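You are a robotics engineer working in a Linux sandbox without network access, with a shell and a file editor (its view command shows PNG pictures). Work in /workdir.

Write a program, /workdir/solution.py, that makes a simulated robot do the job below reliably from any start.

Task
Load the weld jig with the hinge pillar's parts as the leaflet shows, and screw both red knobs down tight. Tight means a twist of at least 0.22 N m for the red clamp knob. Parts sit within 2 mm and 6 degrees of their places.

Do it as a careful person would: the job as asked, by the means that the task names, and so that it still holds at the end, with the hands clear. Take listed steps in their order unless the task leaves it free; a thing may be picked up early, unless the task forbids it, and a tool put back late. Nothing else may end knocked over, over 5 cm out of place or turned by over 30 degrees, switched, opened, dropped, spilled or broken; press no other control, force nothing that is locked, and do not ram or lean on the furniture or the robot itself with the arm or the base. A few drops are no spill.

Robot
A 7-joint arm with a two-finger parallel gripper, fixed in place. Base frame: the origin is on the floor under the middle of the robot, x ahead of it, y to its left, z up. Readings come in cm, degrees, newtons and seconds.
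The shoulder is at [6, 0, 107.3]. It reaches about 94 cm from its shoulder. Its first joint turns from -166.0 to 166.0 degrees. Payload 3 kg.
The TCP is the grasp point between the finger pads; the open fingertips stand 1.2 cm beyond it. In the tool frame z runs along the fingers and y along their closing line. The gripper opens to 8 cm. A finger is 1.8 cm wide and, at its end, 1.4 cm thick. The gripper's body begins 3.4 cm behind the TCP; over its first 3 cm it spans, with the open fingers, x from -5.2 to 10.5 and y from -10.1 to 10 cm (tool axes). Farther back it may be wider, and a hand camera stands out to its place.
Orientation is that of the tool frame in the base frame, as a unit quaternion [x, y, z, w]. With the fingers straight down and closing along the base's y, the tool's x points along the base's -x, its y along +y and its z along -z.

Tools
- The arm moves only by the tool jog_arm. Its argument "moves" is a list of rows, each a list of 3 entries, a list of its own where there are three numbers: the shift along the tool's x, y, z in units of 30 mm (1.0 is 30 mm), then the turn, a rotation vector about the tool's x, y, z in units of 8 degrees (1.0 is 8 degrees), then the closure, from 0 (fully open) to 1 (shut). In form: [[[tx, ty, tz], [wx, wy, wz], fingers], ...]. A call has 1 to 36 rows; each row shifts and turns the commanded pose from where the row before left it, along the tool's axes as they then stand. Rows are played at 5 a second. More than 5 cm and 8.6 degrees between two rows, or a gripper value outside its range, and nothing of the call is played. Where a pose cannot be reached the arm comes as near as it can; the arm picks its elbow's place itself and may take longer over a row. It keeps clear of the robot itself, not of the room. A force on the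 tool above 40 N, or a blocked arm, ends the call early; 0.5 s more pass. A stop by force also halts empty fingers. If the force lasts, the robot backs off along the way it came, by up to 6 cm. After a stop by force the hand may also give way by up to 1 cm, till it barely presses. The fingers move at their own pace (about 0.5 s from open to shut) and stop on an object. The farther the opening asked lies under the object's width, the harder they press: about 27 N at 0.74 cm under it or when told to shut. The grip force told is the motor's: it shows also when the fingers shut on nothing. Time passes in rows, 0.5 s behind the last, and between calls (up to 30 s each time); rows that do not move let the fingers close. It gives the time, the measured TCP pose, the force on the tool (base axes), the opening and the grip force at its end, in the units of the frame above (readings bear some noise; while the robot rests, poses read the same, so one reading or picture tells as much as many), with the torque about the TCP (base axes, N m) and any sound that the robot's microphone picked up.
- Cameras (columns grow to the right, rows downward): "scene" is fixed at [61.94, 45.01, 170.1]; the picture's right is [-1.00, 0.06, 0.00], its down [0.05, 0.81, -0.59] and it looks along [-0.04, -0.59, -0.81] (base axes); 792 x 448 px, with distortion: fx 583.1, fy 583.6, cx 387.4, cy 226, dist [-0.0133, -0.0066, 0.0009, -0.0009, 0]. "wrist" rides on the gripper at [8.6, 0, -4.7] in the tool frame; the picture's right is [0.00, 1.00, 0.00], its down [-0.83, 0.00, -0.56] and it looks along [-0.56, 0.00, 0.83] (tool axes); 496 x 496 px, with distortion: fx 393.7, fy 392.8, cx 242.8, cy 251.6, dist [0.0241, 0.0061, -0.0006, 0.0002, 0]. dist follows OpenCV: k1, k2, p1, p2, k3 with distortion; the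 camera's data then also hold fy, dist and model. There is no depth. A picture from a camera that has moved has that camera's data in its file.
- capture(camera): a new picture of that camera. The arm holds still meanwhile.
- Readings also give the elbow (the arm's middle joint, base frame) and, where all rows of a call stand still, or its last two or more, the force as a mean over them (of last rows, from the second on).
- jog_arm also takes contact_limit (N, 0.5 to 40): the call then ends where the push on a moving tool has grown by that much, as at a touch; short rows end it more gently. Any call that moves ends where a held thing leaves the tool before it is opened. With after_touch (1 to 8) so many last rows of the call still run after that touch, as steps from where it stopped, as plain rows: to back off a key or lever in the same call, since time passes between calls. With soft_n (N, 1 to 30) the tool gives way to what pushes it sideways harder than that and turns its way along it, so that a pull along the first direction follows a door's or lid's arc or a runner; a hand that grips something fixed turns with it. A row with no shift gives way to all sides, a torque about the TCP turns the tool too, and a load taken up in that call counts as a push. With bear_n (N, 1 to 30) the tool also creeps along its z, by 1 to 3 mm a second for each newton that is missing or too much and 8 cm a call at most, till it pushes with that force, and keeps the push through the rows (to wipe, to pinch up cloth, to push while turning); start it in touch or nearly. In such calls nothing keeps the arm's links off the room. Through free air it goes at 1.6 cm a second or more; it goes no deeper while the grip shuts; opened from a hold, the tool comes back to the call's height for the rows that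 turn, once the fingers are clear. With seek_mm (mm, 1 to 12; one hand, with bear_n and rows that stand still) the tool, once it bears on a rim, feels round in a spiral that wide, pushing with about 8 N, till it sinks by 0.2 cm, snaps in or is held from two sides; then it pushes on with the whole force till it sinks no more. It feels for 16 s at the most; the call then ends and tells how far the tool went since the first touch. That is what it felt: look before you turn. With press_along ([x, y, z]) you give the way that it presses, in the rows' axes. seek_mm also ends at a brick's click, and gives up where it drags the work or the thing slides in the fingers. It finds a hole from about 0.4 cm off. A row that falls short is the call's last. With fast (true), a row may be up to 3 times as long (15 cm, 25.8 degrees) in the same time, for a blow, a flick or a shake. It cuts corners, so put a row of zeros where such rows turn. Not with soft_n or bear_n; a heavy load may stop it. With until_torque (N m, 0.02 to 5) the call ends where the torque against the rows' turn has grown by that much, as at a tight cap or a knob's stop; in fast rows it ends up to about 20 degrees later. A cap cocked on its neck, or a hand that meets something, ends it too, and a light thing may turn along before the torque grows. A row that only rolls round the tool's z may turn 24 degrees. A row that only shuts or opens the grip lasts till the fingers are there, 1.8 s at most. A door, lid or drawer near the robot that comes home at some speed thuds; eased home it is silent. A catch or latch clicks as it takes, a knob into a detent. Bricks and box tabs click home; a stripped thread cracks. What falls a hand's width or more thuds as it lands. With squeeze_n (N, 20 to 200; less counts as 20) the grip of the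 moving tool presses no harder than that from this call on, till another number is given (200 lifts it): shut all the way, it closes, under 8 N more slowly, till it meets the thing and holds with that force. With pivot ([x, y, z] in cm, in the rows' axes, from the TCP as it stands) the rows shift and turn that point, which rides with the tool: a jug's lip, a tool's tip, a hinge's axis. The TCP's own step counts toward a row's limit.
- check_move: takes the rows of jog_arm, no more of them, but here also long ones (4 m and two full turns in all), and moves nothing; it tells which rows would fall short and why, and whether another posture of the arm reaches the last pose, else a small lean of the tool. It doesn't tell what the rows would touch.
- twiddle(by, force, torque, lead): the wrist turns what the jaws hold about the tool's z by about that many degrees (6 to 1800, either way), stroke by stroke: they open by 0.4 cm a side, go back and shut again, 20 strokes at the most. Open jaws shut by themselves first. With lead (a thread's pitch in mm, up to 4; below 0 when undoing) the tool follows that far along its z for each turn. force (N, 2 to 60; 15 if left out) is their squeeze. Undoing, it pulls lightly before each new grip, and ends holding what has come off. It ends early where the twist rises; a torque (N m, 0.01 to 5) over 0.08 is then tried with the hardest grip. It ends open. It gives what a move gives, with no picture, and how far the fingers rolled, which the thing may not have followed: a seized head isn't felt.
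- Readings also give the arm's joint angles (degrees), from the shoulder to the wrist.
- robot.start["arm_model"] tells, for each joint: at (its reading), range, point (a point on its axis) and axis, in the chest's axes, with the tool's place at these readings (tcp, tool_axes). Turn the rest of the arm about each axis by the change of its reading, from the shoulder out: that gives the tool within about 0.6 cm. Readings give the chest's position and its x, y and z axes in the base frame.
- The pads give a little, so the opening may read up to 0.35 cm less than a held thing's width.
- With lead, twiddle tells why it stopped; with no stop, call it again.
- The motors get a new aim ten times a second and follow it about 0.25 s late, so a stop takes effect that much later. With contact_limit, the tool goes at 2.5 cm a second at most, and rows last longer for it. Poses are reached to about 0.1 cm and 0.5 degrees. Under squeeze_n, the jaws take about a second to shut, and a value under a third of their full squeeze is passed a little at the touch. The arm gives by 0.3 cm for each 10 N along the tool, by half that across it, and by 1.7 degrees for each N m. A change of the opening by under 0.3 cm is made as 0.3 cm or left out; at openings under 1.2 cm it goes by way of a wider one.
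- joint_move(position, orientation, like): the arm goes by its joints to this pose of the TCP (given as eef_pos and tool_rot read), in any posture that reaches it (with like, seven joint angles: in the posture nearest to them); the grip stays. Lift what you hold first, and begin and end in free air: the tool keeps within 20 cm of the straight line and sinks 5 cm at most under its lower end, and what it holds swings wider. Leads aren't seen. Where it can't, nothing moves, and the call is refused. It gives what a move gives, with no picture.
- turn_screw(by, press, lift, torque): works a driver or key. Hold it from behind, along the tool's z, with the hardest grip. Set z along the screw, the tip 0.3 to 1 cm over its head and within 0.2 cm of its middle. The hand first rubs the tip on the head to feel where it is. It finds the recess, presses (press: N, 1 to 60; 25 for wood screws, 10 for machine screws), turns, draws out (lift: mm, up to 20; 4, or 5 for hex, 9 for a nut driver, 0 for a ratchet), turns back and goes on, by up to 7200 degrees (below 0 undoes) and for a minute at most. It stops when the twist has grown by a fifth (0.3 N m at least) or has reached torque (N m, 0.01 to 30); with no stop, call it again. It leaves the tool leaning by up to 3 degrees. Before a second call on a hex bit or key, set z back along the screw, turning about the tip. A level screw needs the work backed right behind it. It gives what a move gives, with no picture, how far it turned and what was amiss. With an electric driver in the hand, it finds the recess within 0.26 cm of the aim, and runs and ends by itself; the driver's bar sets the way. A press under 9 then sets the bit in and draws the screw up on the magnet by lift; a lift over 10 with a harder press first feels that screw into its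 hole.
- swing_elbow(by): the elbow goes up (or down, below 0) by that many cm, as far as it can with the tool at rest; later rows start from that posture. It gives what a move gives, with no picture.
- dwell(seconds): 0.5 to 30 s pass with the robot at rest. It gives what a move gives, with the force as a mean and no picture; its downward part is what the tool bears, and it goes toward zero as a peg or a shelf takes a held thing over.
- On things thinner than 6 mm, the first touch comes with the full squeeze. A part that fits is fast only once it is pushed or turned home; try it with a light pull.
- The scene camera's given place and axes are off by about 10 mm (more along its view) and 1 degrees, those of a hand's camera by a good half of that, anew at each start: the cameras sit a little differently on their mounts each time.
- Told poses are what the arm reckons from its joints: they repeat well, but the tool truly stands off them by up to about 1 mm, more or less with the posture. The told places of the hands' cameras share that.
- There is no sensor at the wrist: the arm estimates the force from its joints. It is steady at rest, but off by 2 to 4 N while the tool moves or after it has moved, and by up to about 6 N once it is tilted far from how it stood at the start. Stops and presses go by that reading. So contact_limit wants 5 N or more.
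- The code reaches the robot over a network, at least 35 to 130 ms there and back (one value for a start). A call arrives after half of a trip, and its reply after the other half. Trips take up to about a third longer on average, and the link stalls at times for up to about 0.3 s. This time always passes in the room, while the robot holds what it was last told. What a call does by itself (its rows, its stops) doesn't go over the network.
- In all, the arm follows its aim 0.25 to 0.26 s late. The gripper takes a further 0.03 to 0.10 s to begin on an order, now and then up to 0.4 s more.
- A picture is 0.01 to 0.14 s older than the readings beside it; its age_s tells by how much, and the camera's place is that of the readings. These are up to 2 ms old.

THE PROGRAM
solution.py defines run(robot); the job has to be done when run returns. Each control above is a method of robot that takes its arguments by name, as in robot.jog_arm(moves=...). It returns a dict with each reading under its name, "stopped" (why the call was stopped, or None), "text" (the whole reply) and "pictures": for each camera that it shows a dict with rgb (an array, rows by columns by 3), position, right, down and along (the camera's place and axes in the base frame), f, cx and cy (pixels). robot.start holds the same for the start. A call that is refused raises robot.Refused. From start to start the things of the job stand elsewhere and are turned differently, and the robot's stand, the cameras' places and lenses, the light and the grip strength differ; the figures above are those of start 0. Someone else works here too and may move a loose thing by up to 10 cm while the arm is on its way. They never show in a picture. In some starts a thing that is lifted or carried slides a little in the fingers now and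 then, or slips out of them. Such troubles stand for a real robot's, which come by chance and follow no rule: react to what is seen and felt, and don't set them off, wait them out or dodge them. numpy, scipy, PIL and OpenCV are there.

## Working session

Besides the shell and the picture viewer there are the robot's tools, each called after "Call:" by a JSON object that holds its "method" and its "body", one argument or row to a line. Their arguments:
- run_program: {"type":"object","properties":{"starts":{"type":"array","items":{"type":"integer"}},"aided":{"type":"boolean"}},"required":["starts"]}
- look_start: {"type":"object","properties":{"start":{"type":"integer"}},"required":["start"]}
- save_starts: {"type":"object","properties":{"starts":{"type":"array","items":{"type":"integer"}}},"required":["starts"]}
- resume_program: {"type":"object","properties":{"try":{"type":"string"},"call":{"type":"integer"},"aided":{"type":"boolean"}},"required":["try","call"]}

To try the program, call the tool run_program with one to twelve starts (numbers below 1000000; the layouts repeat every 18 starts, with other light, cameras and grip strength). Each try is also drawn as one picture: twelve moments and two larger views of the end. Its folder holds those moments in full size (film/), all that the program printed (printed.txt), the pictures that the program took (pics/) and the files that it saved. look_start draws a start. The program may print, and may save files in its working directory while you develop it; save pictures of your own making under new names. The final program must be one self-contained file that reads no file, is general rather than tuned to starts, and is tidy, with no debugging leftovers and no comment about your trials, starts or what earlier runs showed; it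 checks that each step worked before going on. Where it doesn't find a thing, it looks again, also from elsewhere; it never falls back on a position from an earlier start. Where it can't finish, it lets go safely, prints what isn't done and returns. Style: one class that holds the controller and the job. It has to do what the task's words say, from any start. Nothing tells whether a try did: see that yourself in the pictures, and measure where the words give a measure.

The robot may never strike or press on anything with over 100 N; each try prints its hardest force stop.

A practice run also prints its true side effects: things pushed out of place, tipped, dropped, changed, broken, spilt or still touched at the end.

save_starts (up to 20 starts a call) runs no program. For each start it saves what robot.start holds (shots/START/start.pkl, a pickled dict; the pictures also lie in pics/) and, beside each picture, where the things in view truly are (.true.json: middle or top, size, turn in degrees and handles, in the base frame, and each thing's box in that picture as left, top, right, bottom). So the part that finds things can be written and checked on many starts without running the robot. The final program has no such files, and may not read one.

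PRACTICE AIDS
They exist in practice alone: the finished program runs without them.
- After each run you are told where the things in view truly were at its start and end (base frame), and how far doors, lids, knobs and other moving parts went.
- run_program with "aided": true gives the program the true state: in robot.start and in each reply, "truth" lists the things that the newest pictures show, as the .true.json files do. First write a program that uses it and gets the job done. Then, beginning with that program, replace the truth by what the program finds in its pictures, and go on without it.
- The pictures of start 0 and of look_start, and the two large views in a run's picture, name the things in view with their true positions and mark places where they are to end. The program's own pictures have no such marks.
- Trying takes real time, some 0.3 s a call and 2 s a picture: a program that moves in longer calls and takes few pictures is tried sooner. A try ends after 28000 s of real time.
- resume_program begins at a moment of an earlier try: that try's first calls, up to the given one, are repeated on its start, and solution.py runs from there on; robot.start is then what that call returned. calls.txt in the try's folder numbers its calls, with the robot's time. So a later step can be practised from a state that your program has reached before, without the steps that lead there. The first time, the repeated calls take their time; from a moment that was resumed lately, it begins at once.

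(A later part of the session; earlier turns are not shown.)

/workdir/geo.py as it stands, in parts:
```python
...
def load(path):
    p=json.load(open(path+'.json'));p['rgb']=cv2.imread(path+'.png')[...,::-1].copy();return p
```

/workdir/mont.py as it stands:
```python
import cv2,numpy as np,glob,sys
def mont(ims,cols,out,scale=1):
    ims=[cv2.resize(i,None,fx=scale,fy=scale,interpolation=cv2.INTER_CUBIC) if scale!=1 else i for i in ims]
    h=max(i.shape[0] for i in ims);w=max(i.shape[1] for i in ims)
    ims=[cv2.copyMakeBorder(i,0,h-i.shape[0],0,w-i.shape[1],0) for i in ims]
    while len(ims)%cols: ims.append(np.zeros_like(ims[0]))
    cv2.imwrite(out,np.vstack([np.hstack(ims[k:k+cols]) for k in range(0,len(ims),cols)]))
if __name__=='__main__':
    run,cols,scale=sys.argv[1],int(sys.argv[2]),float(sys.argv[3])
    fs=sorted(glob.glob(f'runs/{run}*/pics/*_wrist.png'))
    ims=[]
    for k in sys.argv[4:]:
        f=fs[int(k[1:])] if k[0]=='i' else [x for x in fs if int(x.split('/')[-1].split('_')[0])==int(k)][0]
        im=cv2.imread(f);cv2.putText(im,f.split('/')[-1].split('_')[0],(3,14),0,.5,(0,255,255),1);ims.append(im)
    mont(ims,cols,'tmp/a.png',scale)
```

View /workdir/tmp/a.png

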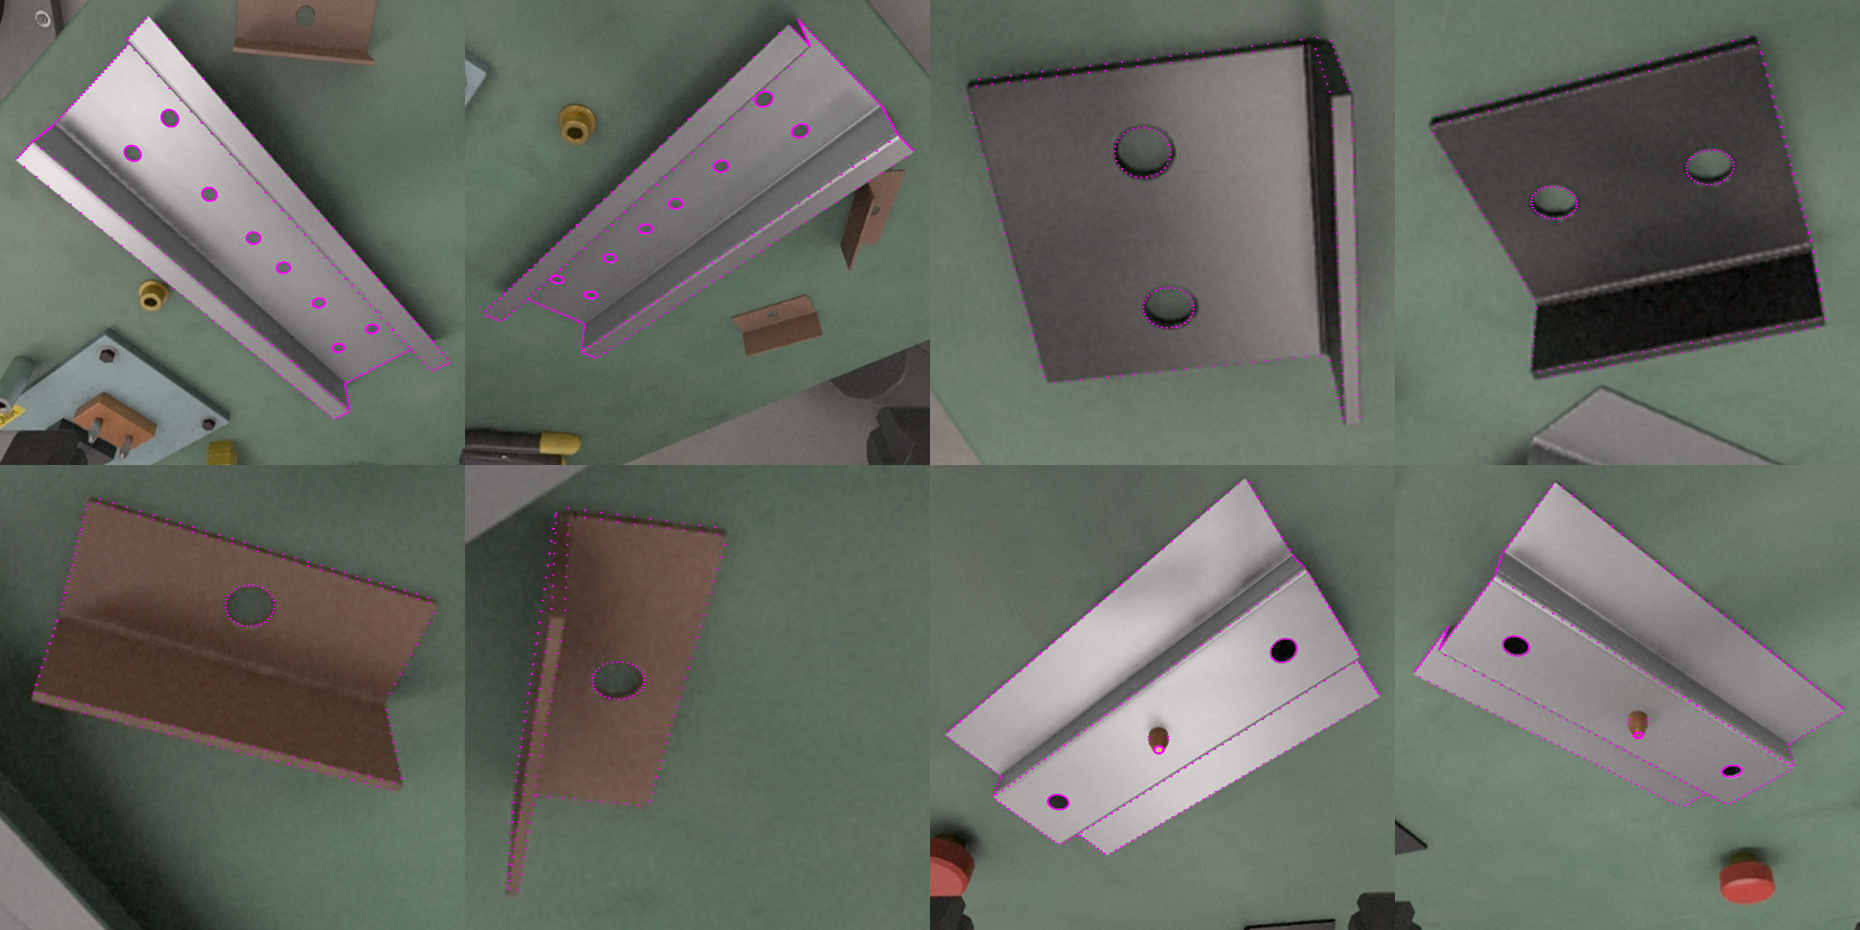

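View /workdir/tmp/b.png

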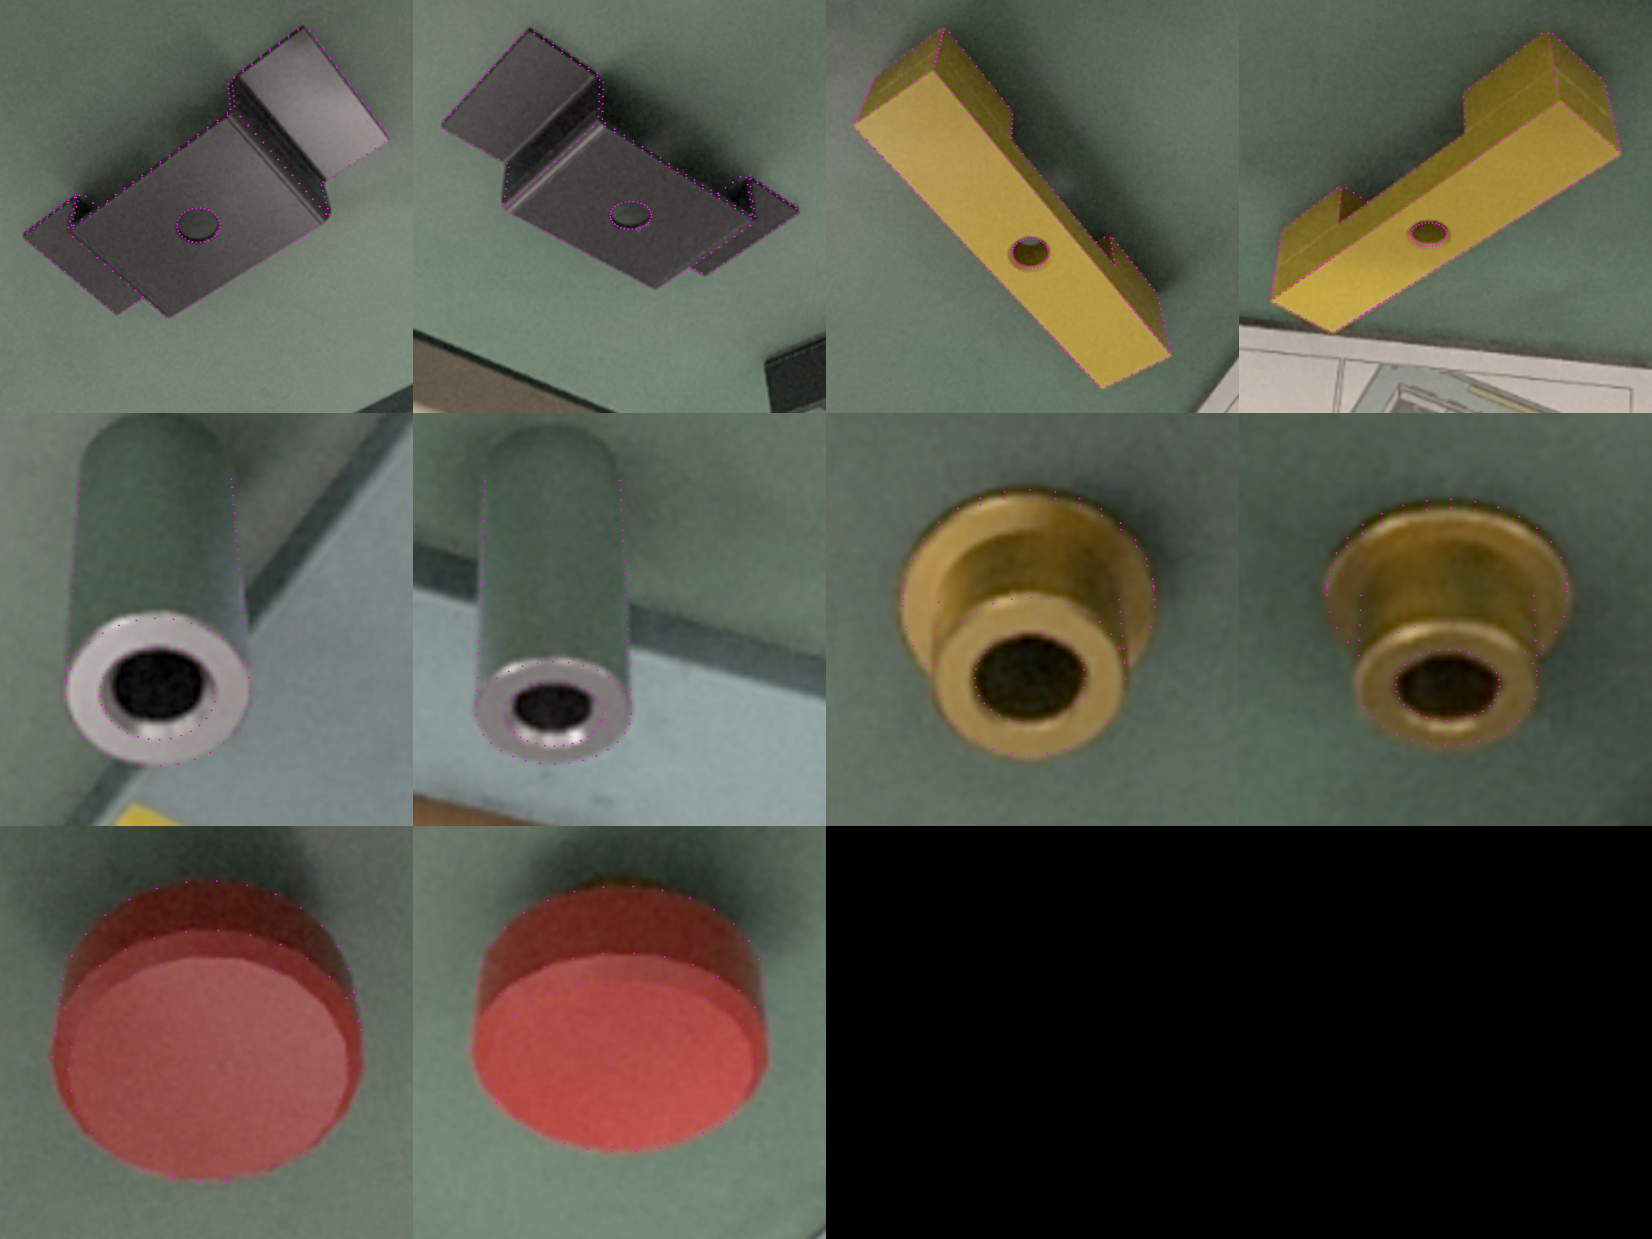

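```bash
cd /workdir; cat > base.py <<'E'
import numpy as np, pickle
from scipy.spatial.transform import Rotation as Rot
def tool(az,pitch=0):
    a=np.radians(az)
    x=-np.array([np.cos(a),np.sin(a),0]);z=np.array([0,0,-1.]);y=np.cross(z,x)
    return Rot.from_matrix(np.c_[x,y,z])*Rot.from_euler('y',-pitch,degrees=True)
class C:
    def __init__(s,robot,az=0,g=0.0):
        s.r=robot; s.last=robot.start; s.g=g; s.az=az; s.pitch=0; s.log=[]
    def pose(s):
        return np.array(s.last['eef_pos']),Rot.from_quat(s.last['tool_rot'])
    def show(s,tag=''):
        l=s.last;print(tag,'t',l['time_s'],l['eef_pos'],l['tool_rot'],'F',l['force'],'M',l['moment'],'gap',l['finger_gap'],l['finger_force'],l['stopped'],[x for x in l['text'].split('\n') if x.split(':')[0] not in ('time_s','eef_pos','tool_rot','force','moment','finger_gap','finger_force','joint angles','elbow','chest position','chest axes') and not x.startswith('joints allow')])
    def jog(s,rows,tag='',**kw):
        s.last=s.r.jog_arm(moves=rows,**kw);s.show(tag)
    def grip(s,gap,**kw):
        s.g=1-gap/8;s.jog([[[0,0,0],[0,0,0],s.g]]*2,'grip %s'%gap,**kw)
    def go(s,p,az=None,pitch=None,step=4,**kw):
        az=s.az if az is None else az;pitch=s.pitch if pitch is None else pitch
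        p0,R0=s.pose(); p=np.array(p,float)
        n=int(max(1,np.ceil(np.linalg.norm(p-p0)/step),np.ceil((abs(az-s.az)+abs(pitch-s.pitch))/7.5)))
        rows=[];Rc=R0
        for i in range(n):
            t=(i+1)/n;Rn=tool(s.az+(az-s.az)*t,s.pitch+(pitch-s.pitch)*t)
            rows.append([list(Rc.inv().apply((p-p0)/n)/3),list((Rc.inv()*Rn).as_rotvec(degrees=True)/8),s.g]); Rc=Rn
        for i in range(0,len(rows),36):
            s.last=s.r.jog_arm(moves=rows[i:i+36],**kw)
        p1,R1=s.pose(); s.az=az; s.pitch=pitch
        s.show('go %s err %s %s'%(np.round(p,2),np.round(p1-p,2),np.round((R1*Rc.inv()).as_rotvec(degrees=True),2)))
    def snap(s,tag,cam='wrist'):
        pic=s.r.capture(camera=cam)['pictures'][cam]
        s.log.append(dict(tag=tag,pic=pic,last={k:v for k,v in s.last.items() if k!='pictures'}))
        pickle.dump(s.log,open('log.pkl','wb'))
E
cat base.py > solution.py; cat >> solution.py <<'E'
def run(robot):
    c=C(robot)
    P=np.array([50.08,38.19,0]);Z=[[0,0,0],[0,0,0],0]
    c.go(P+[0,0,90],0.65)
    for i in range(3): c.jog([Z],'zero')
    c.last=robot.dwell(seconds=2);c.show('dwell')
    for i in range(6): c.jog([[[0.01,0,0],[0,0,0],0]],'x.03')
    for i in range(4): c.jog([[[-0.02,0,0],[0,0,0],0]],'x-.06')
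    for i in range(4): c.go(P+[1,1,88],0.65)
    for i in range(3): c.go(P+[0,-1,86],0.65,step=.5)
    # wall pinch
    c.grip(4)
    c.go(P+[0,4.4,84]);c.go(P+[0,4.4,76.9],step=1);c.snap('pre')
    c.grip(0);c.snap('held');c.go(P+[0,4.4,82],step=1);c.snap('lift');c.last=robot.dwell(seconds=3);c.show('dwell');c.snap('lift');c.snap('s','scene')
    c.go(P+[0,4.4,76.9],step=.3,contact_limit=8);c.grip(4);c.go(P+[0,4.4,84])
    c.grip(2);c.go(P+[0,0,84]);c.go(P+[0,0,76.2],step=1);c.snap('pre')
    c.grip(8);c.snap('held');c.go(P+[0,0,82],step=1);c.snap('lift');c.last=robot.dwell(seconds=3);c.show('dwell');c.snap('lift');c.snap('s','scene')
    c.go(P+[0,0,76.2],step=.3,contact_limit=8);c.grip(2)
    c.go(P+[0,0,77.7]);c.grip(8);c.grip(2);c.go(P+[0,0,77.2]);c.grip(8);c.grip(2);c.go(P+[0,0,76.7]);c.grip(8);c.grip(2);c.go(P+[0,0,75.6]);c.grip(8);c.grip(2)
    c.go(P+[0,0,74.5],step=.2,contact_limit=6)
    c.go(P+[0,0,84])
E
```

```text
(no output)
```

Call:
{"method": "run_program", "body": {
  "starts": [13],
  "aided": true
}}

```text
start 13: the program ran to its end; ended at 71 s after 63 calls; force stops 1, the hardest at 40 N; side effects: none; picture: runs/007_start13/film.png
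truly, at the start (base frame, cm): long pillar channel middle [50.1, 38.3, 75.5], turned 1.0 degrees; black hinge plate middle [38.9, -19.0, 75.1], turned -13.0 degrees; brown bulkhead middle [52.8, 53.5, 75.3], turned 72.0 degrees; crush tube middle [66.4, -17.0, 76.1], turned -21.0 degrees; yellow clamp bridge middle [68.3, 18.5, 75.3], turned 62.0 degrees; black hinge plate middle [56.1, -45.6, 75.1], turned 170.0 degrees; brown bulkhead middle [40.4, 48.5, 75.3], turned -45.0 degrees; crush tube middle [45.8, 16.1, 76.1], turned -150.0 degrees; yellow clamp bridge middle [67.7, -0.8, 75.3], turned 141.0 degrees; round weld nut middle [42.6, 9.4, 74.6], turned 32.0 degrees; round weld nut middle [47.4, 29.7, 74.6], turned 179.0 degrees; round weld nut middle [38.7, -5.8, 74.6], turned 140.0 degrees; round weld nut middle [52.6, -13.5, 74.6], turned 95.0 degrees; short closing plate middle [53.7, -25.3, 75.3], turned 21.0 degrees; black saddle bracket middle [44.2, -44.5, 74.8], turned 90.0 degrees; red clamp knob middle [40.7, -29.5, 75.2], turned 15.0 degrees
truly, at the end (base frame, cm): long pillar channel middle [49.9, 42.5, 75.5], turned 2.0 degrees; black hinge plate middle [38.9, -19.0, 75.1], turned -13.0 degrees; brown bulkhead middle [52.8, 53.5, 75.3], turned 72.0 degrees; crush tube middle [66.4, -17.0, 76.1], turned -21.0 degrees; yellow clamp bridge middle [68.3, 18.5, 75.3], turned 62.0 degrees; black hinge plate middle [56.1, -45.6, 75.1], turned 170.0 degrees; brown bulkhead middle [42.4, 48.7, 75.3], turned -69.0 degrees; crush tube middle [45.8, 16.1, 76.1], turned -150.0 degrees; yellow clamp bridge middle [67.7, -0.8, 75.3], turned 141.0 degrees; round weld nut middle [42.6, 9.4, 74.6], turned 32.0 degrees; round weld nut middle [47.4, 29.7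, 74.6], turned 179.0 degrees; round weld nut middle [38.7, -5.8, 74.6], turned 140.0 degrees; round weld nut middle [52.6, -13.5, 74.6], turned 95.0 degrees; short closing plate middle [53.7, -25.3, 75.3], turned 21.0 degrees; black saddle bracket middle [44.2, -44.5, 74.8], turned 90.0 degrees; red clamp knob middle [40.7, -29.5, 75.2], turned 15.0 degrees
38.22, 77.2] [-0.006, 1.0, 0.001, 0.0] F [0.9, -0.5, -0.4] M [-0.03, 0.2, 0.22] gap 1.99 0.1 None ['stops so far: 1, the hardest at 40 N']
grip 8 t 59.5 [50.19, 38.22, 77.21] [-0.006, 1.0, 0.001, 0.0] F [0.8, -0.4, -0.6] M [-0.01, 0.21, 0.22] gap 7.97 0.0 None ['mean force: [0.8, -0.34, -0.57]', 'stops so far: 1, the hardest at 40 N']
grip 2 t 60.9 [50.19, 38.22, 77.21] [-0.006, 1.0, 0.001, 0.0] F [0.9, -0.3, -0.6] M [-0.02, 0.22, 0.22] gap 1.99 0.1 None ['mean force: [0.77, -0.37, -0.56]', 'stops so far: 1, the hardest at 40 N']
go [50.08 38.19 76.7 ] err [-0.06 -0.01 -0.12] [0.11 0.   0.04] t 61.8 [50.02, 38.18, 76.58] [-0.006, 1.0, 0.001, 0.0] F [0.9, 0.0, -0.9] M [0.14, 0.18, 0.18] gap 1.99 0.0 None ['stops so far: 1, the hardest at 40 N']
grip 8 t 63.2 [50.05, 38.16, 76.71] [-0.007, 1.0, -0.003, 0.003] F [0.9, 0.3, -1.1] M [0.01, 0.15, -0.03] gap 8.0 0.0 None ['mean force: [0.69, 0.2, -0.97]', 'stops so far: 1, the hardest at 40 N']
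grip 2 t 64.6 [50.05, 38.16, 76.7] [-0.007, 1.0, -0.003, 0.003] F [0.8, 0.1, -1.2] M [0.02, 0.14, -0.04] gap 2.0 0.1 None ['mean force: [0.74, 0.3, -1.1]', 'stops so far: 1, the hardest at 40 N']
go [50.08 38.19 75.6 ] err [-0.04  0.02 -0.03] [0.11 0.   0.15] t 65.4 [50.04, 38.21, 75.57] [-0.007, 1.0, 0.001, 0.0] F [-1.0, -0.8, -0.7] M [0.11, 0.07, 0.01] gap 2.0 0.1 None ['stops so far: 1, the hardest at 40 N']
grip 8 t 66.7 [50.03, 38.2, 75.56] [-0.007, 1.0, 0.0, 0.0] F [-1.2, -0.8, -1.1] M [0.12, 0.04, 0.01] gap 8.0 0.1 None ['mean force: [-1.1, -0.8, -1.11]', 'stops so far: 1, the hardest at 40 N']
grip 2 t 68.1 [50.03, 38.2, 75.56] [-0.007, 1.0, 0.0, 0.0] F [-1.2, -0.7, -1.2] M [0.11, 0.04, 0.01] gap 2.0 0.1 None ['mean force: [-1.09, -0.77, -1.13]', 'stops so far: 1, the hardest at 40 N']
go [50.08 38.19 74.5 ] err [-0.03  0.02  0.88] [ 0.11  0.   -0.31] t 69.4 [50.05, 38.21, 75.38] [-0.003, 1.0, 0.001, 0.0] F [-0.9, -0.8, -0.3] M [0.23, 0.05, 0.06] gap 2.0 0.1 stopped in row 4: the force on the tool changed by as much as was asked; the commanded pose now lies on the row's line, as far along as the tool got ['stops so far: 1, the hardest at 40 N', "stopped in row 4: the force on the tool changed by as much as was asked; the commanded pose now lies on the row's line, as far along as the tool got"]
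go [50.08 38.19 84.  ] err [-0.02 -0.03  0.07] [ 0.12 -0.11  0.15] t 70.6 [50.06, 38.16, 84.07] [-0.007, 1.0, 0.001, 0.001] F [-1.0, -0.4, -1.4] M [0.02, 0.01, -0.03] gap 2.0 0.0 None ['stops so far: 1, the hardest at 40 N']
```

```bash
cd /workdir; cat $(ls -d runs/* | tail -1)/printed.txt | cut -c1-330
```

```text
go [50.08 38.19 90.  ] err [-0.03  0.02 -0.08] [-0.23  0.23 -0.08] t 2.0 [50.05, 38.21, 89.92] [-0.005, 1.0, -0.002, -0.002] F [-0.3, 0.1, -0.7] M [-0.1, 0.07, 0.02] gap 8.0 0.2 None []
zero t 2.8 [50.03, 38.18, 89.95] [-0.006, 1.0, 0.0, -0.001] F [-0.4, 0.1, -0.6] M [-0.06, 0.08, -0.08] gap 8.0 0.1 None ['mean force: [-0.33, 0.11, -0.53]']
zero t 3.5 [50.04, 38.18, 89.96] [-0.006, 1.0, 0.0, -0.001] F [-0.4, 0.0, -0.7] M [-0.06, 0.08, -0.07] gap 8.0 0.1 None ['mean force: [-0.34, 0.08, -0.56]']
zero t 4.3 [50.04, 38.18, 89.96] [-0.006, 1.0, 0.0, -0.001] F [-0.5, 0.0, -0.4] M [-0.05, 0.07, -0.08] gap 8.0 0.0 None ['mean force: [-0.37, 0.07, -0.54]']
dwell t 6.9 [50.04, 38.18, 89.96] [-0.006, 1.0, 0.0, -0.001] F [-0.2, 0.1, -0.6] M [-0.07, 0.1, -0.06] gap 8.0 0.1 None ['mean force: [-0.36, 0.11, -0.53]']
x.03 t 7.7 [50.04, 38.18, 89.96] [-0.006, 1.0, 0.0, -0.001] F [-0.4, 0.2, -0.4] M [-0.08, 0.08, -0.07] gap 8.0 0.1 None []
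x.03 t 8.5 [50.04, 38.18, 89.96] [-0.006, 1.0, 0.0, -0.001] F [-0.3, 0.3, -0.4] M [-0.08, 0.09, -0.07] gap 8.0 0.0 None []
x.03 t 9.3 [50.04, 38.18, 89.96] [-0.006, 1.0, 0.0, -0.001] F [-0.3, 0.0, -0.4] M [-0.06, 0.1, -0.07] gap 8.0 0.0 None []
x.03 t 10.0 [49.95, 38.25, 89.98] [-0.006, 1.0, 0.0, -0.001] F [-0.1, 0.1, -0.8] M [-0.11, 0.12, 0.02] gap 8.0 0.1 None []
x.03 t 10.8 [49.9, 38.16, 89.98] [-0.006, 1.0, 0.0, -0.001] F [-0.4, 0.4, -0.7] M [-0.09, 0.03, -0.05] gap 8.0 0.1 None []
x.03 t 11.6 [49.9, 38.16, 89.97] [-0.006, 1.0, 0.0, -0.001] F [-0.2, 0.2, -0.8] M [-0.07, 0.05, -0.05] gap 8.0 0.0 None []
x-.06 t 12.4 [49.9, 38.16, 89.97] [-0.006, 1.0, 0.0, -0.001] F [-0.1, 0.3, -0.7] M [-0.08, 0.07, -0.05] gap 8.0 0.0 None []
x-.06 t 13.2 [50.05, 38.19, 89.95] [-0.006, 1.0, 0.0, -0.001] F [-0.4, 0.1, -0.5] M [0.0, 0.04, -0.14] gap 8.0 0.1 None []
x-.06 t 14.0 [50.05, 38.2, 89.96] [-0.006, 1.0, 0.0, -0.001] F [-0.5, 0.4, -0.5] M [-0.03, 0.04, -0.14] gap 8.0 0.1 None []
x-.06 t 14.7 [50.12, 38.19, 89.97] [-0.006, 1.0, 0.0, -0.001] F [-1.0, 0.6, -0.5] M [-0.08, -0.07, -0.03] gap 8.0 0.2 None []
go [51.08 39.19 88.  ] err [-0.01  0.03  0.02] [-0.    0.23  0.04] t 15.5 [51.07, 39.22, 88.02] [-0.006, 1.0, 0.0, -0.002] F [-1.4, 0.4, 0.5] M [0.04, 0.07, 0.12] gap 8.0 0.0 None []
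go [51.08 39.19 88.  ] err [ 0.02  0.01 -0.01] [ 0.12 -0.34  0.04] t 16.3 [51.1, 39.2, 87.99] [-0.006, 1.0, 0.001, 0.003] F [-0.9, 0.9, 0.3] M [-0.03, 0.04, 0.07] gap 8.0 0.1 None []
go [51.08 39.19 88.  ] err [ 0.01  0.02 -0.02] [-0.34 -0.    0.04] t 17.1 [51.09, 39.21, 87.98] [-0.006, 1.0, -0.003, 0.0] F [-1.1, 0.8, -0.1] M [0.14, 0.07, 0.05] gap 8.0 0.1 None []
go [51.08 39.19 88.  ] err [ 0.05 -0.01  0.01] [0.46 0.   0.04] t 17.9 [51.13, 39.18, 88.01] [-0.006, 1.0, 0.004, 0.0] F [-1.4, 1.3, -0.7] M [0.01, 0.16, 0.09] gap 8.0 0.0 None []
go [50.08 37.19 86.  ] err [-0.04 -0.03 -0.02] [-0.34 -0.12  0.04] t 19.9 [50.04, 37.16, 85.98] [-0.006, 1.0, -0.003, 0.001] F [-0.5, -0.4, -1.0] M [0.07, 0.19, 0.14] gap 8.0 0.1 None []
go [50.08 37.19 86.  ] err [ 0.03  0.03 -0.02] [-0.    0.34  0.04] t 20.6 [50.11, 37.22, 85.98] [-0.006, 1.0, 0.0, -0.003] F [-0.1, -0.8, -1.3] M [0.12, 0.09, 0.09] gap 8.0 0.0 None []
go [50.08 37.19 86.  ] err [-0.04  0.01  0.  ] [ 0.12 -0.46 -0.42] t 21.4 [50.04, 37.2, 86.0] [-0.002, 1.0, 0.001, 0.004] F [-0.1, -1.0, -0.4] M [0.01, 0.06, 0.11] gap 8.0 0.0 None []
grip 4 t 22.6 [50.04, 37.2, 86.0] [-0.002, 1.0, 0.001, 0.004] F [0.0, -0.9, -0.6] M [0.0, 0.07, 0.1] gap 4.0 0.1 None ['mean force: [-0.04, -1.01, -0.46]']
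go [50.08 42.59 84.  ] err [ 0.   -0.06  0.01] [-0.12  0.34  0.04] t 23.6 [50.08, 42.53, 84.01] [-0.006, 1.0, -0.001, -0.003] F [0.5, -0.3, -1.1] M [0.01, 0.21, 0.17] gap 4.0 0.0 None []
go [50.08 42.59 76.9 ] err [-0.04  0.07 -0.02] [ 0.12 -0.34  0.04] t 25.8 [50.04, 42.66, 76.88] [-0.006, 1.0, 0.001, 0.003] F [-0.1, 0.0, 0.1] M [0.03, 0.07, 0.12] gap 4.0 0.0 None []
grip 0 t 27.1 [50.03, 42.66, 76.89] [-0.006, 1.0, 0.0, 0.003] F [-0.1, 0.6, 0.1] M [0.06, 0.03, 0.03] gap 1.59 29.9 None ['mean force: [-0.33, 0.42, 0.04]']
go [50.08 42.59 82.  ] err [ 0.12 -0.03  0.17] [-0.12  0.11 -0.08] t 28.9 [50.2, 42.56, 82.17] [-0.005, 1.0, -0.001, -0.001] F [0.2, -1.8, -0.7] M [-0.16, 0.16, -0.01] gap 1.12 29.7 None []
dwell t 32.6 [50.2, 42.55, 82.18] [-0.005, 1.0, -0.003, 0.0] F [0.9, -1.5, 0.4] M [-0.2, 0.14, -0.03] gap 1.1 29.7 None ['mean force: [0.37, -1.87, 0.95]']
go [50.08 42.59 76.9 ] err [0.09 0.04 5.36] [-0.34 -0.12  0.04] t 34.1 [50.17, 42.63, 82.26] [-0.006, 1.0, -0.003, 0.001] F [-0.1, -1.0, 1.4] M [-0.28, 0.28, -0.02] gap 1.09 29.6 stopped in row 4: the force on the tool changed by as much as was asked; the commanded pose now lies on the row's line, as far along as the tool got ["
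grip 4 t 36.1 [50.13, 42.61, 82.32] [-0.007, 1.0, -0.005, 0.0] F [0.5, 0.7, -1.9] M [0.12, 0.11, 0.09] gap 3.98 1.2 None ['mean force: [0.47, 0.23, -1.98]']
go [50.08 42.59 84.  ] err [ 0.02 -0.11 -0.29] [0.8  0.23 0.15] t 36.9 [50.1, 42.48, 83.71] [-0.007, 1.0, 0.007, -0.002] F [-0.4, 0.4, -1.8] M [-0.03, 0.12, 0.02] gap 3.95 0.0 None []
grip 2 t 38.0 [50.1, 42.49, 83.72] [-0.007, 1.0, 0.007, -0.002] F [-0.6, 0.6, -1.6] M [-0.05, 0.1, 0.02] gap 1.95 0.1 None ['mean force: [-0.57, 0.57, -1.62]']
go [50.08 38.19 84.  ] err [-0.02  0.05  0.02] [ 0.23  0.12 -0.19] t 39.0 [50.06, 38.24, 84.02] [-0.004, 1.0, 0.002, -0.001] F [-0.2, -0.2, -1.9] M [0.07, 0.26, -0.1] gap 1.95 0.1 None []
go [50.08 38.19 76.2 ] err [ 0.02 -0.01  1.98] [-0.    0.11  0.15] t 41.1 [50.1, 38.18, 78.18] [-0.007, 1.0, 0.0, -0.001] F [-1.3, -1.7, 0.5] M [0.2, -0.05, -0.04] gap 1.95 0.3 stopped in row 8: the force on the tool passed its limit at 40 N (the readings are from after the stop); the commanded pose is now the measured one ['sto
grip 8 t 42.5 [50.09, 38.17, 78.18] [-0.007, 1.0, 0.0, -0.001] F [-0.7, -1.7, -1.1] M [0.22, -0.03, -0.01] gap 8.0 0.0 None ['mean force: [-0.86, -1.65, -0.79]', 'stops so far: 1, the hardest at 40 N']
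go [50.08 38.19 82.  ] err [ 0.04  0.04 -0.03] [-0.    0.11  0.15] t 44.0 [50.12, 38.23, 81.97] [-0.007, 1.0, 0.0, -0.001] F [-0.5, -0.9, -1.3] M [-0.02, 0.17, 0.18] gap 8.0 0.0 None ['stops so far: 1, the hardest at 40 N']
dwell t 47.7 [50.12, 38.22, 81.98] [-0.007, 1.0, 0.0, -0.001] F [-0.6, -0.9, -1.3] M [-0.05, 0.19, 0.2] gap 8.0 0.0 None ['mean force: [-0.58, -0.95, -1.37]', 'stops so far: 1, the hardest at 40 N']
go [50.08 38.19 76.2 ] err [ 0.08  0.01 -0.02] [-0.    0.11  0.15] t 52.5 [50.16, 38.2, 76.18] [-0.007, 1.0, 0.0, -0.001] F [-0.9, -0.9, 0.4] M [0.06, 0.07, 0.05] gap 8.0 0.1 None ['stops so far: 1, the hardest at 40 N']
grip 2 t 53.8 [50.15, 38.2, 76.17] [-0.003, 1.0, 0.0, -0.001] F [-0.8, -0.9, 0.4] M [0.21, 0.17, 0.15] gap 2.0 0.0 None ['mean force: [-0.76, -0.94, 0.48]', 'stops so far: 1, the hardest at 40 N']
go [50.08 38.19 77.7 ] err [-0.07  0.03 -0.19] [-0.    0.11  0.15] t 54.6 [50.01, 38.22, 77.51] [-0.007, 1.0, 0.0, -0.001] F [-0.3, -0.2, -4.2] M [0.07, 0.08, 0.05] gap 2.0 0.0 None ['stops so far: 1, the hardest at 40 N']
grip 8 t 56.0 [50.12, 38.19, 77.74] [-0.006, 1.0, 0.001, 0.0] F [0.3, -2.0, -0.8] M [-0.03, 0.22, 0.0] gap 7.93 0.1 None ['mean force: [-0.06, -1.59, -1.78]', 'stops so far: 1, the hardest at 40 N']
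grip 2 t 57.4 [50.0, 38.21, 77.74] [-0.006, 1.0, 0.001, 0.0] F [-0.7, -1.5, -1.3] M [0.09, 0.05, 0.1] gap 2.0 0.7 None ['mean force: [-0.2, -1.79, -1.04]', 'stops so far: 1, the hardest at 40 N']
go [50.08 38.19 77.2 ] err [0.12 0.03 0.  ] [0.11 0.   0.04] t 58.2 [50.2, 38.22, 77.2] [-0.006, 1.0, 0.001, 0.0] F [0.9, -0.5, -0.4] M [-0.03, 0.2, 0.22] gap 1.99 0.1 None ['stops so far: 1, the hardest at 40 N']
grip 8 t 59.5 [50.19, 38.22, 77.21] [-0.006, 1.0, 0.001, 0.0] F [0.8, -0.4, -0.6] M [-0.01, 0.21, 0.22] gap 7.97 0.0 None ['mean force: [0.8, -0.34, -0.57]', 'stops so far: 1, the hardest at 40 N']
grip 2 t 60.9 [50.19, 38.22, 77.21] [-0.006, 1.0, 0.001, 0.0] F [0.9, -0.3, -0.6] M [-0.02, 0.22, 0.22] gap 1.99 0.1 None ['mean force: [0.77, -0.37, -0.56]', 'stops so far: 1, the hardest at 40 N']
go [50.08 38.19 76.7 ] err [-0.06 -0.01 -0.12] [0.11 0.   0.04] t 61.8 [50.02, 38.18, 76.58] [-0.006, 1.0, 0.001, 0.0] F [0.9, 0.0, -0.9] M [0.14, 0.18, 0.18] gap 1.99 0.0 None ['stops so far: 1, the hardest at 40 N']
grip 8 t 63.2 [50.05, 38.16, 76.71] [-0.007, 1.0, -0.003, 0.003] F [0.9, 0.3, -1.1] M [0.01, 0.15, -0.03] gap 8.0 0.0 None ['mean force: [0.69, 0.2, -0.97]', 'stops so far: 1, the hardest at 40 N']
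grip 2 t 64.6 [50.05, 38.16, 76.7] [-0.007, 1.0, -0.003, 0.003] F [0.8, 0.1, -1.2] M [0.02, 0.14, -0.04] gap 2.0 0.1 None ['mean force: [0.74, 0.3, -1.1]', 'stops so far: 1, the hardest at 40 N']
go [50.08 38.19 75.6 ] err [-0.04  0.02 -0.03] [0.11 0.   0.15] t 65.4 [50.04, 38.21, 75.57] [-0.007, 1.0, 0.001, 0.0] F [-1.0, -0.8, -0.7] M [0.11, 0.07, 0.01] gap 2.0 0.1 None ['stops so far: 1, the hardest at 40 N']
grip 8 t 66.7 [50.03, 38.2, 75.56] [-0.007, 1.0, 0.0, 0.0] F [-1.2, -0.8, -1.1] M [0.12, 0.04, 0.01] gap 8.0 0.1 None ['mean force: [-1.1, -0.8, -1.11]', 'stops so far: 1, the hardest at 40 N']
grip 2 t 68.1 [50.03, 38.2, 75.56] [-0.007, 1.0, 0.0, 0.0] F [-1.2, -0.7, -1.2] M [0.11, 0.04, 0.01] gap 2.0 0.1 None ['mean force: [-1.09, -0.77, -1.13]', 'stops so far: 1, the hardest at 40 N']
go [50.08 38.19 74.5 ] err [-0.03  0.02  0.88] [ 0.11  0.   -0.31] t 69.4 [50.05, 38.21, 75.38] [-0.003, 1.0, 0.001, 0.0] F [-0.9, -0.8, -0.3] M [0.23, 0.05, 0.06] gap 2.0 0.1 stopped in row 4: the force on the tool changed by as much as was asked; the commanded pose now lies on the row's line, as far along as the tool got ['sto
go [50.08 38.19 84.  ] err [-0.02 -0.03  0.07] [ 0.12 -0.11  0.15] t 70.6 [50.06, 38.16, 84.07] [-0.007, 1.0, 0.001, 0.001] F [-1.0, -0.4, -1.4] M [0.02, 0.01, -0.03] gap 2.0 0.0 None ['stops so far: 1, the hardest at 40 N']
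```

```bash
cd /workdir; cat > lv.py <<'E'
import pickle,cv2,numpy as np,sys,glob
from mont import mont
L=pickle.load(open(glob.glob(f'runs/{sys.argv[1]}*/log.pkl')[0],'rb'))
ks=[int(k) for k in sys.argv[4:]] or range(len(L))
ims=[]
for k in ks:
    im=L[k]['pic']['rgb'][...,::-1].copy()
    if im.shape[1]>500: im=im[:,150:646].copy()
    cv2.putText(im,f"{k} {L[k]['tag']}",(3,14),0,.5,(0,255,255),1);ims.append(im)
mont(ims,int(sys.argv[2]),'tmp/a.png',float(sys.argv[3]))
E
python3 lv.py 007 3 .9 0 1 2 3 4 5
```

```text
(no output)
```

View /workdir/tmp/a.png

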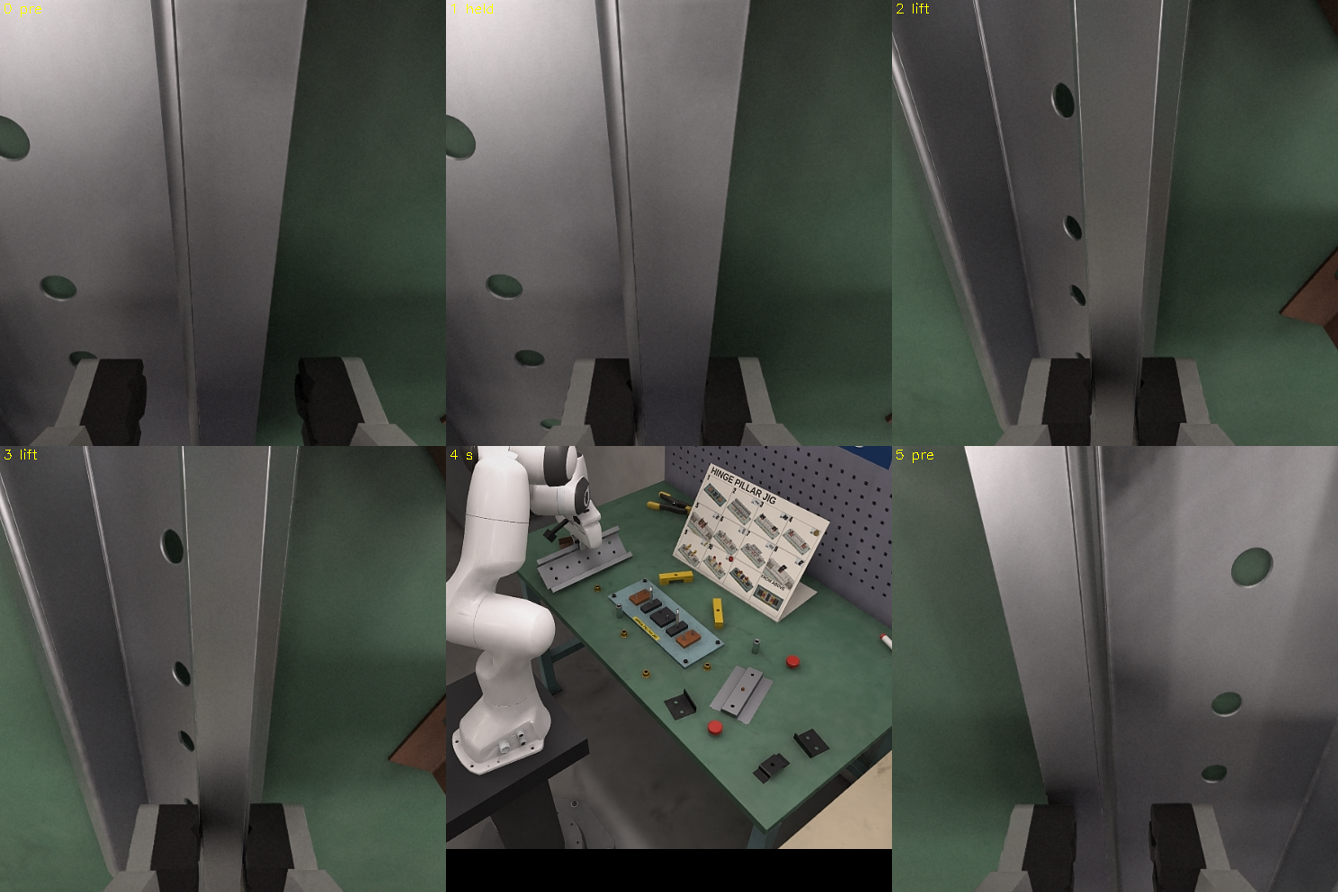

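```bash
cd /workdir; cat base.py > solution.py; cat >> solution.py <<'E'
def run(robot):
    c=C(robot)
    P=np.array([50.08,38.19,0]);Z=[[0,0,0],[0,0,0],0]
    c.go(P+[0,0,86],0.65)
    c.grip(2)
    for z in (77.9,77.4,76.9,76.4,75.9,75.6):
        c.go(P+[0,0,z],step=1,contact_limit=15);c.grip(6);c.grip(2)
    c.grip(5.5);c.snap('held');c.go(P+[0,0,82],step=.5);c.snap('lift');c.last=robot.dwell(seconds=3);c.show('dwell');c.snap('lift');c.snap('s','scene')
    c.go(P+[0,0,75.6],step=.5,contact_limit=8);c.grip(2)
    c.go(P+[0,0,86])
E
```

```text
(no output)
```

Call:
{"method": "run_program", "body": {
  "starts": [13],
  "aided": true
}}

```text
start 13: the program ran to its end; ended at 73 s after 30 calls; force stops 0; side effects: none; picture: runs/008_start13/film.png
truly, at the start (base frame, cm): long pillar channel middle [50.1, 38.3, 75.5], turned 1.0 degrees; black hinge plate middle [38.9, -19.0, 75.1], turned -13.0 degrees; brown bulkhead middle [52.8, 53.5, 75.3], turned 72.0 degrees; crush tube middle [66.4, -17.0, 76.1], turned -21.0 degrees; yellow clamp bridge middle [68.3, 18.5, 75.3], turned 62.0 degrees; black hinge plate middle [56.1, -45.6, 75.1], turned 170.0 degrees; brown bulkhead middle [40.4, 48.5, 75.3], turned -45.0 degrees; crush tube middle [45.8, 16.1, 76.1], turned -150.0 degrees; yellow clamp bridge middle [67.7, -0.8, 75.3], turned 141.0 degrees; round weld nut middle [42.6, 9.4, 74.6], turned 32.0 degrees; round weld nut middle [47.4, 29.7, 74.6], turned 179.0 degrees; round weld nut middle [38.7, -5.8, 74.6], turned 140.0 degrees; round weld nut middle [52.6, -13.5, 74.6], turned 95.0 degrees; short closing plate middle [53.7, -25.3, 75.3], turned 21.0 degrees; black saddle bracket middle [44.2, -44.5, 74.8], turned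 90.0 degrees; red clamp knob middle [40.7, -29.5, 75.2], turned 15.0 degrees
truly, at the end (base frame, cm): long pillar channel middle [50.1, 38.3, 75.5], turned 2.0 degrees; black hinge plate middle [38.9, -19.0, 75.1], turned -13.0 degrees; brown bulkhead middle [52.8, 53.5, 75.3], turned 72.0 degrees; crush tube middle [66.4, -17.0, 76.1], turned -21.0 degrees; yellow clamp bridge middle [68.3, 18.5, 75.3], turned 62.0 degrees; black hinge plate middle [56.1, -45.6, 75.1], turned 170.0 degrees; brown bulkhead middle [40.4, 48.5, 75.3], turned -45.0 degrees; crush tube middle [45.8, 16.1, 76.1], turned -150.0 degrees; yellow clamp bridge middle [67.7, -0.8, 75.3], turned 141.0 degrees; round weld nut middle [42.6, 9.4, 74.6], turned 32.0 degrees; round weld nut middle [47.4, 29.7, 74.6], turned 179.0 degrees; round weld nut middle [38.7, -5.8, 74.6], turned 140.0 degrees; round weld nut middle [52.6, -13.5, 74.6], turned 95.0 degrees; short closing plate middle [53.7, -25.3, 75.3], turned 21.0 degrees; black saddle bracket middle [44.2, -44.5, 74.8], turned 90.0 degrees; red clamp knob middle [40.7, -29.5, 75.2], turned 15.0 degrees
ce: [-1.15, -0.25, 0.05]']
grip 2 t 38.2 [50.08, 38.2, 76.44] [-0.006, 1.0, 0.0, 0.0] F [-1.0, -0.1, 0.1] M [0.03, -0.06, 0.16] gap 1.99 0.2 None ['mean force: [-1.08, -0.14, -0.01]']
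go [50.08 38.19 75.9 ] err [0.05 0.04 0.  ] [0.   0.   0.04] t 39.0 [50.13, 38.23, 75.9] [-0.006, 1.0, 0.0, 0.0] F [-0.6, -0.6, -0.8] M [0.01, 0.2, 0.02] gap 1.99 0.1 None []
grip 6 t 44.8 [50.12, 38.23, 75.93] [-0.005, 1.0, 0.0, 0.0] F [-0.5, -1.0, -0.1] M [0.05, 0.19, -0.02] gap 3.8 0.1 None ['mean force: [-0.57, -0.87, -0.18]']
grip 2 t 46.1 [50.12, 38.23, 75.92] [-0.005, 1.0, 0.0, 0.0] F [-0.5, -0.9, -1.0] M [0.02, 0.19, 0.03] gap 1.99 0.0 None ['mean force: [-0.56, -0.81, -0.79]']
go [50.08 38.19 75.6 ] err [-0.03 -0.06 -0.02] [ 0.    0.   -0.08] t 46.9 [50.05, 38.13, 75.58] [-0.005, 1.0, 0.0, 0.0] F [-0.9, -0.2, -1.0] M [0.12, 0.13, -0.02] gap 1.99 0.0 None []
grip 6 t 52.7 [50.04, 38.15, 75.67] [-0.005, 1.0, -0.001, 0.001] F [-0.3, 2.3, 1.2] M [0.04, 0.11, -0.04] gap 3.48 0.0 None ['mean force: [-0.34, 1.98, 1.07]']
grip 2 t 53.9 [50.05, 38.16, 75.53] [-0.005, 1.0, -0.001, 0.0] F [-1.1, 0.3, -1.3] M [0.05, 0.21, 0.07] gap 1.96 0.1 None ['mean force: [-0.91, 0.65, -0.85]']
grip 5.5 t 59.7 [50.05, 38.17, 75.58] [-0.004, 1.0, -0.001, 0.0] F [-1.0, 0.9, 0.1] M [-0.02, 0.19, -0.01] gap 3.42 0.0 None ['mean force: [-1.16, 0.76, -0.1]']
go [50.08 38.19 82.  ] err [-0.04 -0.09 -0.26] [-0.11 -0.   -0.08] t 62.9 [50.04, 38.1, 81.74] [-0.005, 1.0, -0.001, 0.0] F [-0.4, 1.4, -6.7] M [-0.16, 0.06, -0.03] gap 4.49 0.0 None []
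dwell t 66.6 [50.04, 38.11, 81.73] [-0.005, 1.0, -0.001, 0.0] F [-0.6, 1.2, -6.8] M [-0.14, 0.06, -0.04] gap 4.5 0.1 None ['mean force: [-0.5, 1.24, -6.68]']
go [50.08 38.19 75.6 ] err [0.04 0.12 0.76] [ 0.   -0.11 -0.08] t 70.2 [50.12, 38.31, 76.36] [-0.005, 1.0, 0.0, 0.001] F [-1.5, -1.7, -0.3] M [0.26, -0.07, 0.02] gap 4.51 0.0 stopped in row 13: the force on the tool changed by as much as was asked; the commanded pose now lies on the row's line, as far along as the tool got ["stopped in row 13: the force on the tool changed by as much as was asked; the commanded pose now lies on the row's line, as far along as the tool got"]
grip 2 t 71.6 [50.04, 38.26, 76.38] [-0.005, 1.0, 0.0, 0.001] F [0.0, -0.4, -0.1] M [0.12, 0.17, 0.0] gap 2.03 0.1 None ['mean force: [-0.15, -0.5, -0.25]']
go [50.08 38.19 86.  ] err [0.04 0.02 0.06] [0.23 0.23 0.04] t 72.9 [50.12, 38.21, 86.06] [-0.006, 1.0, 0.002, -0.002] F [0.0, -0.6, -0.5] M [0.02, 0.25, 0.04] gap 2.03 0.0 None []
```

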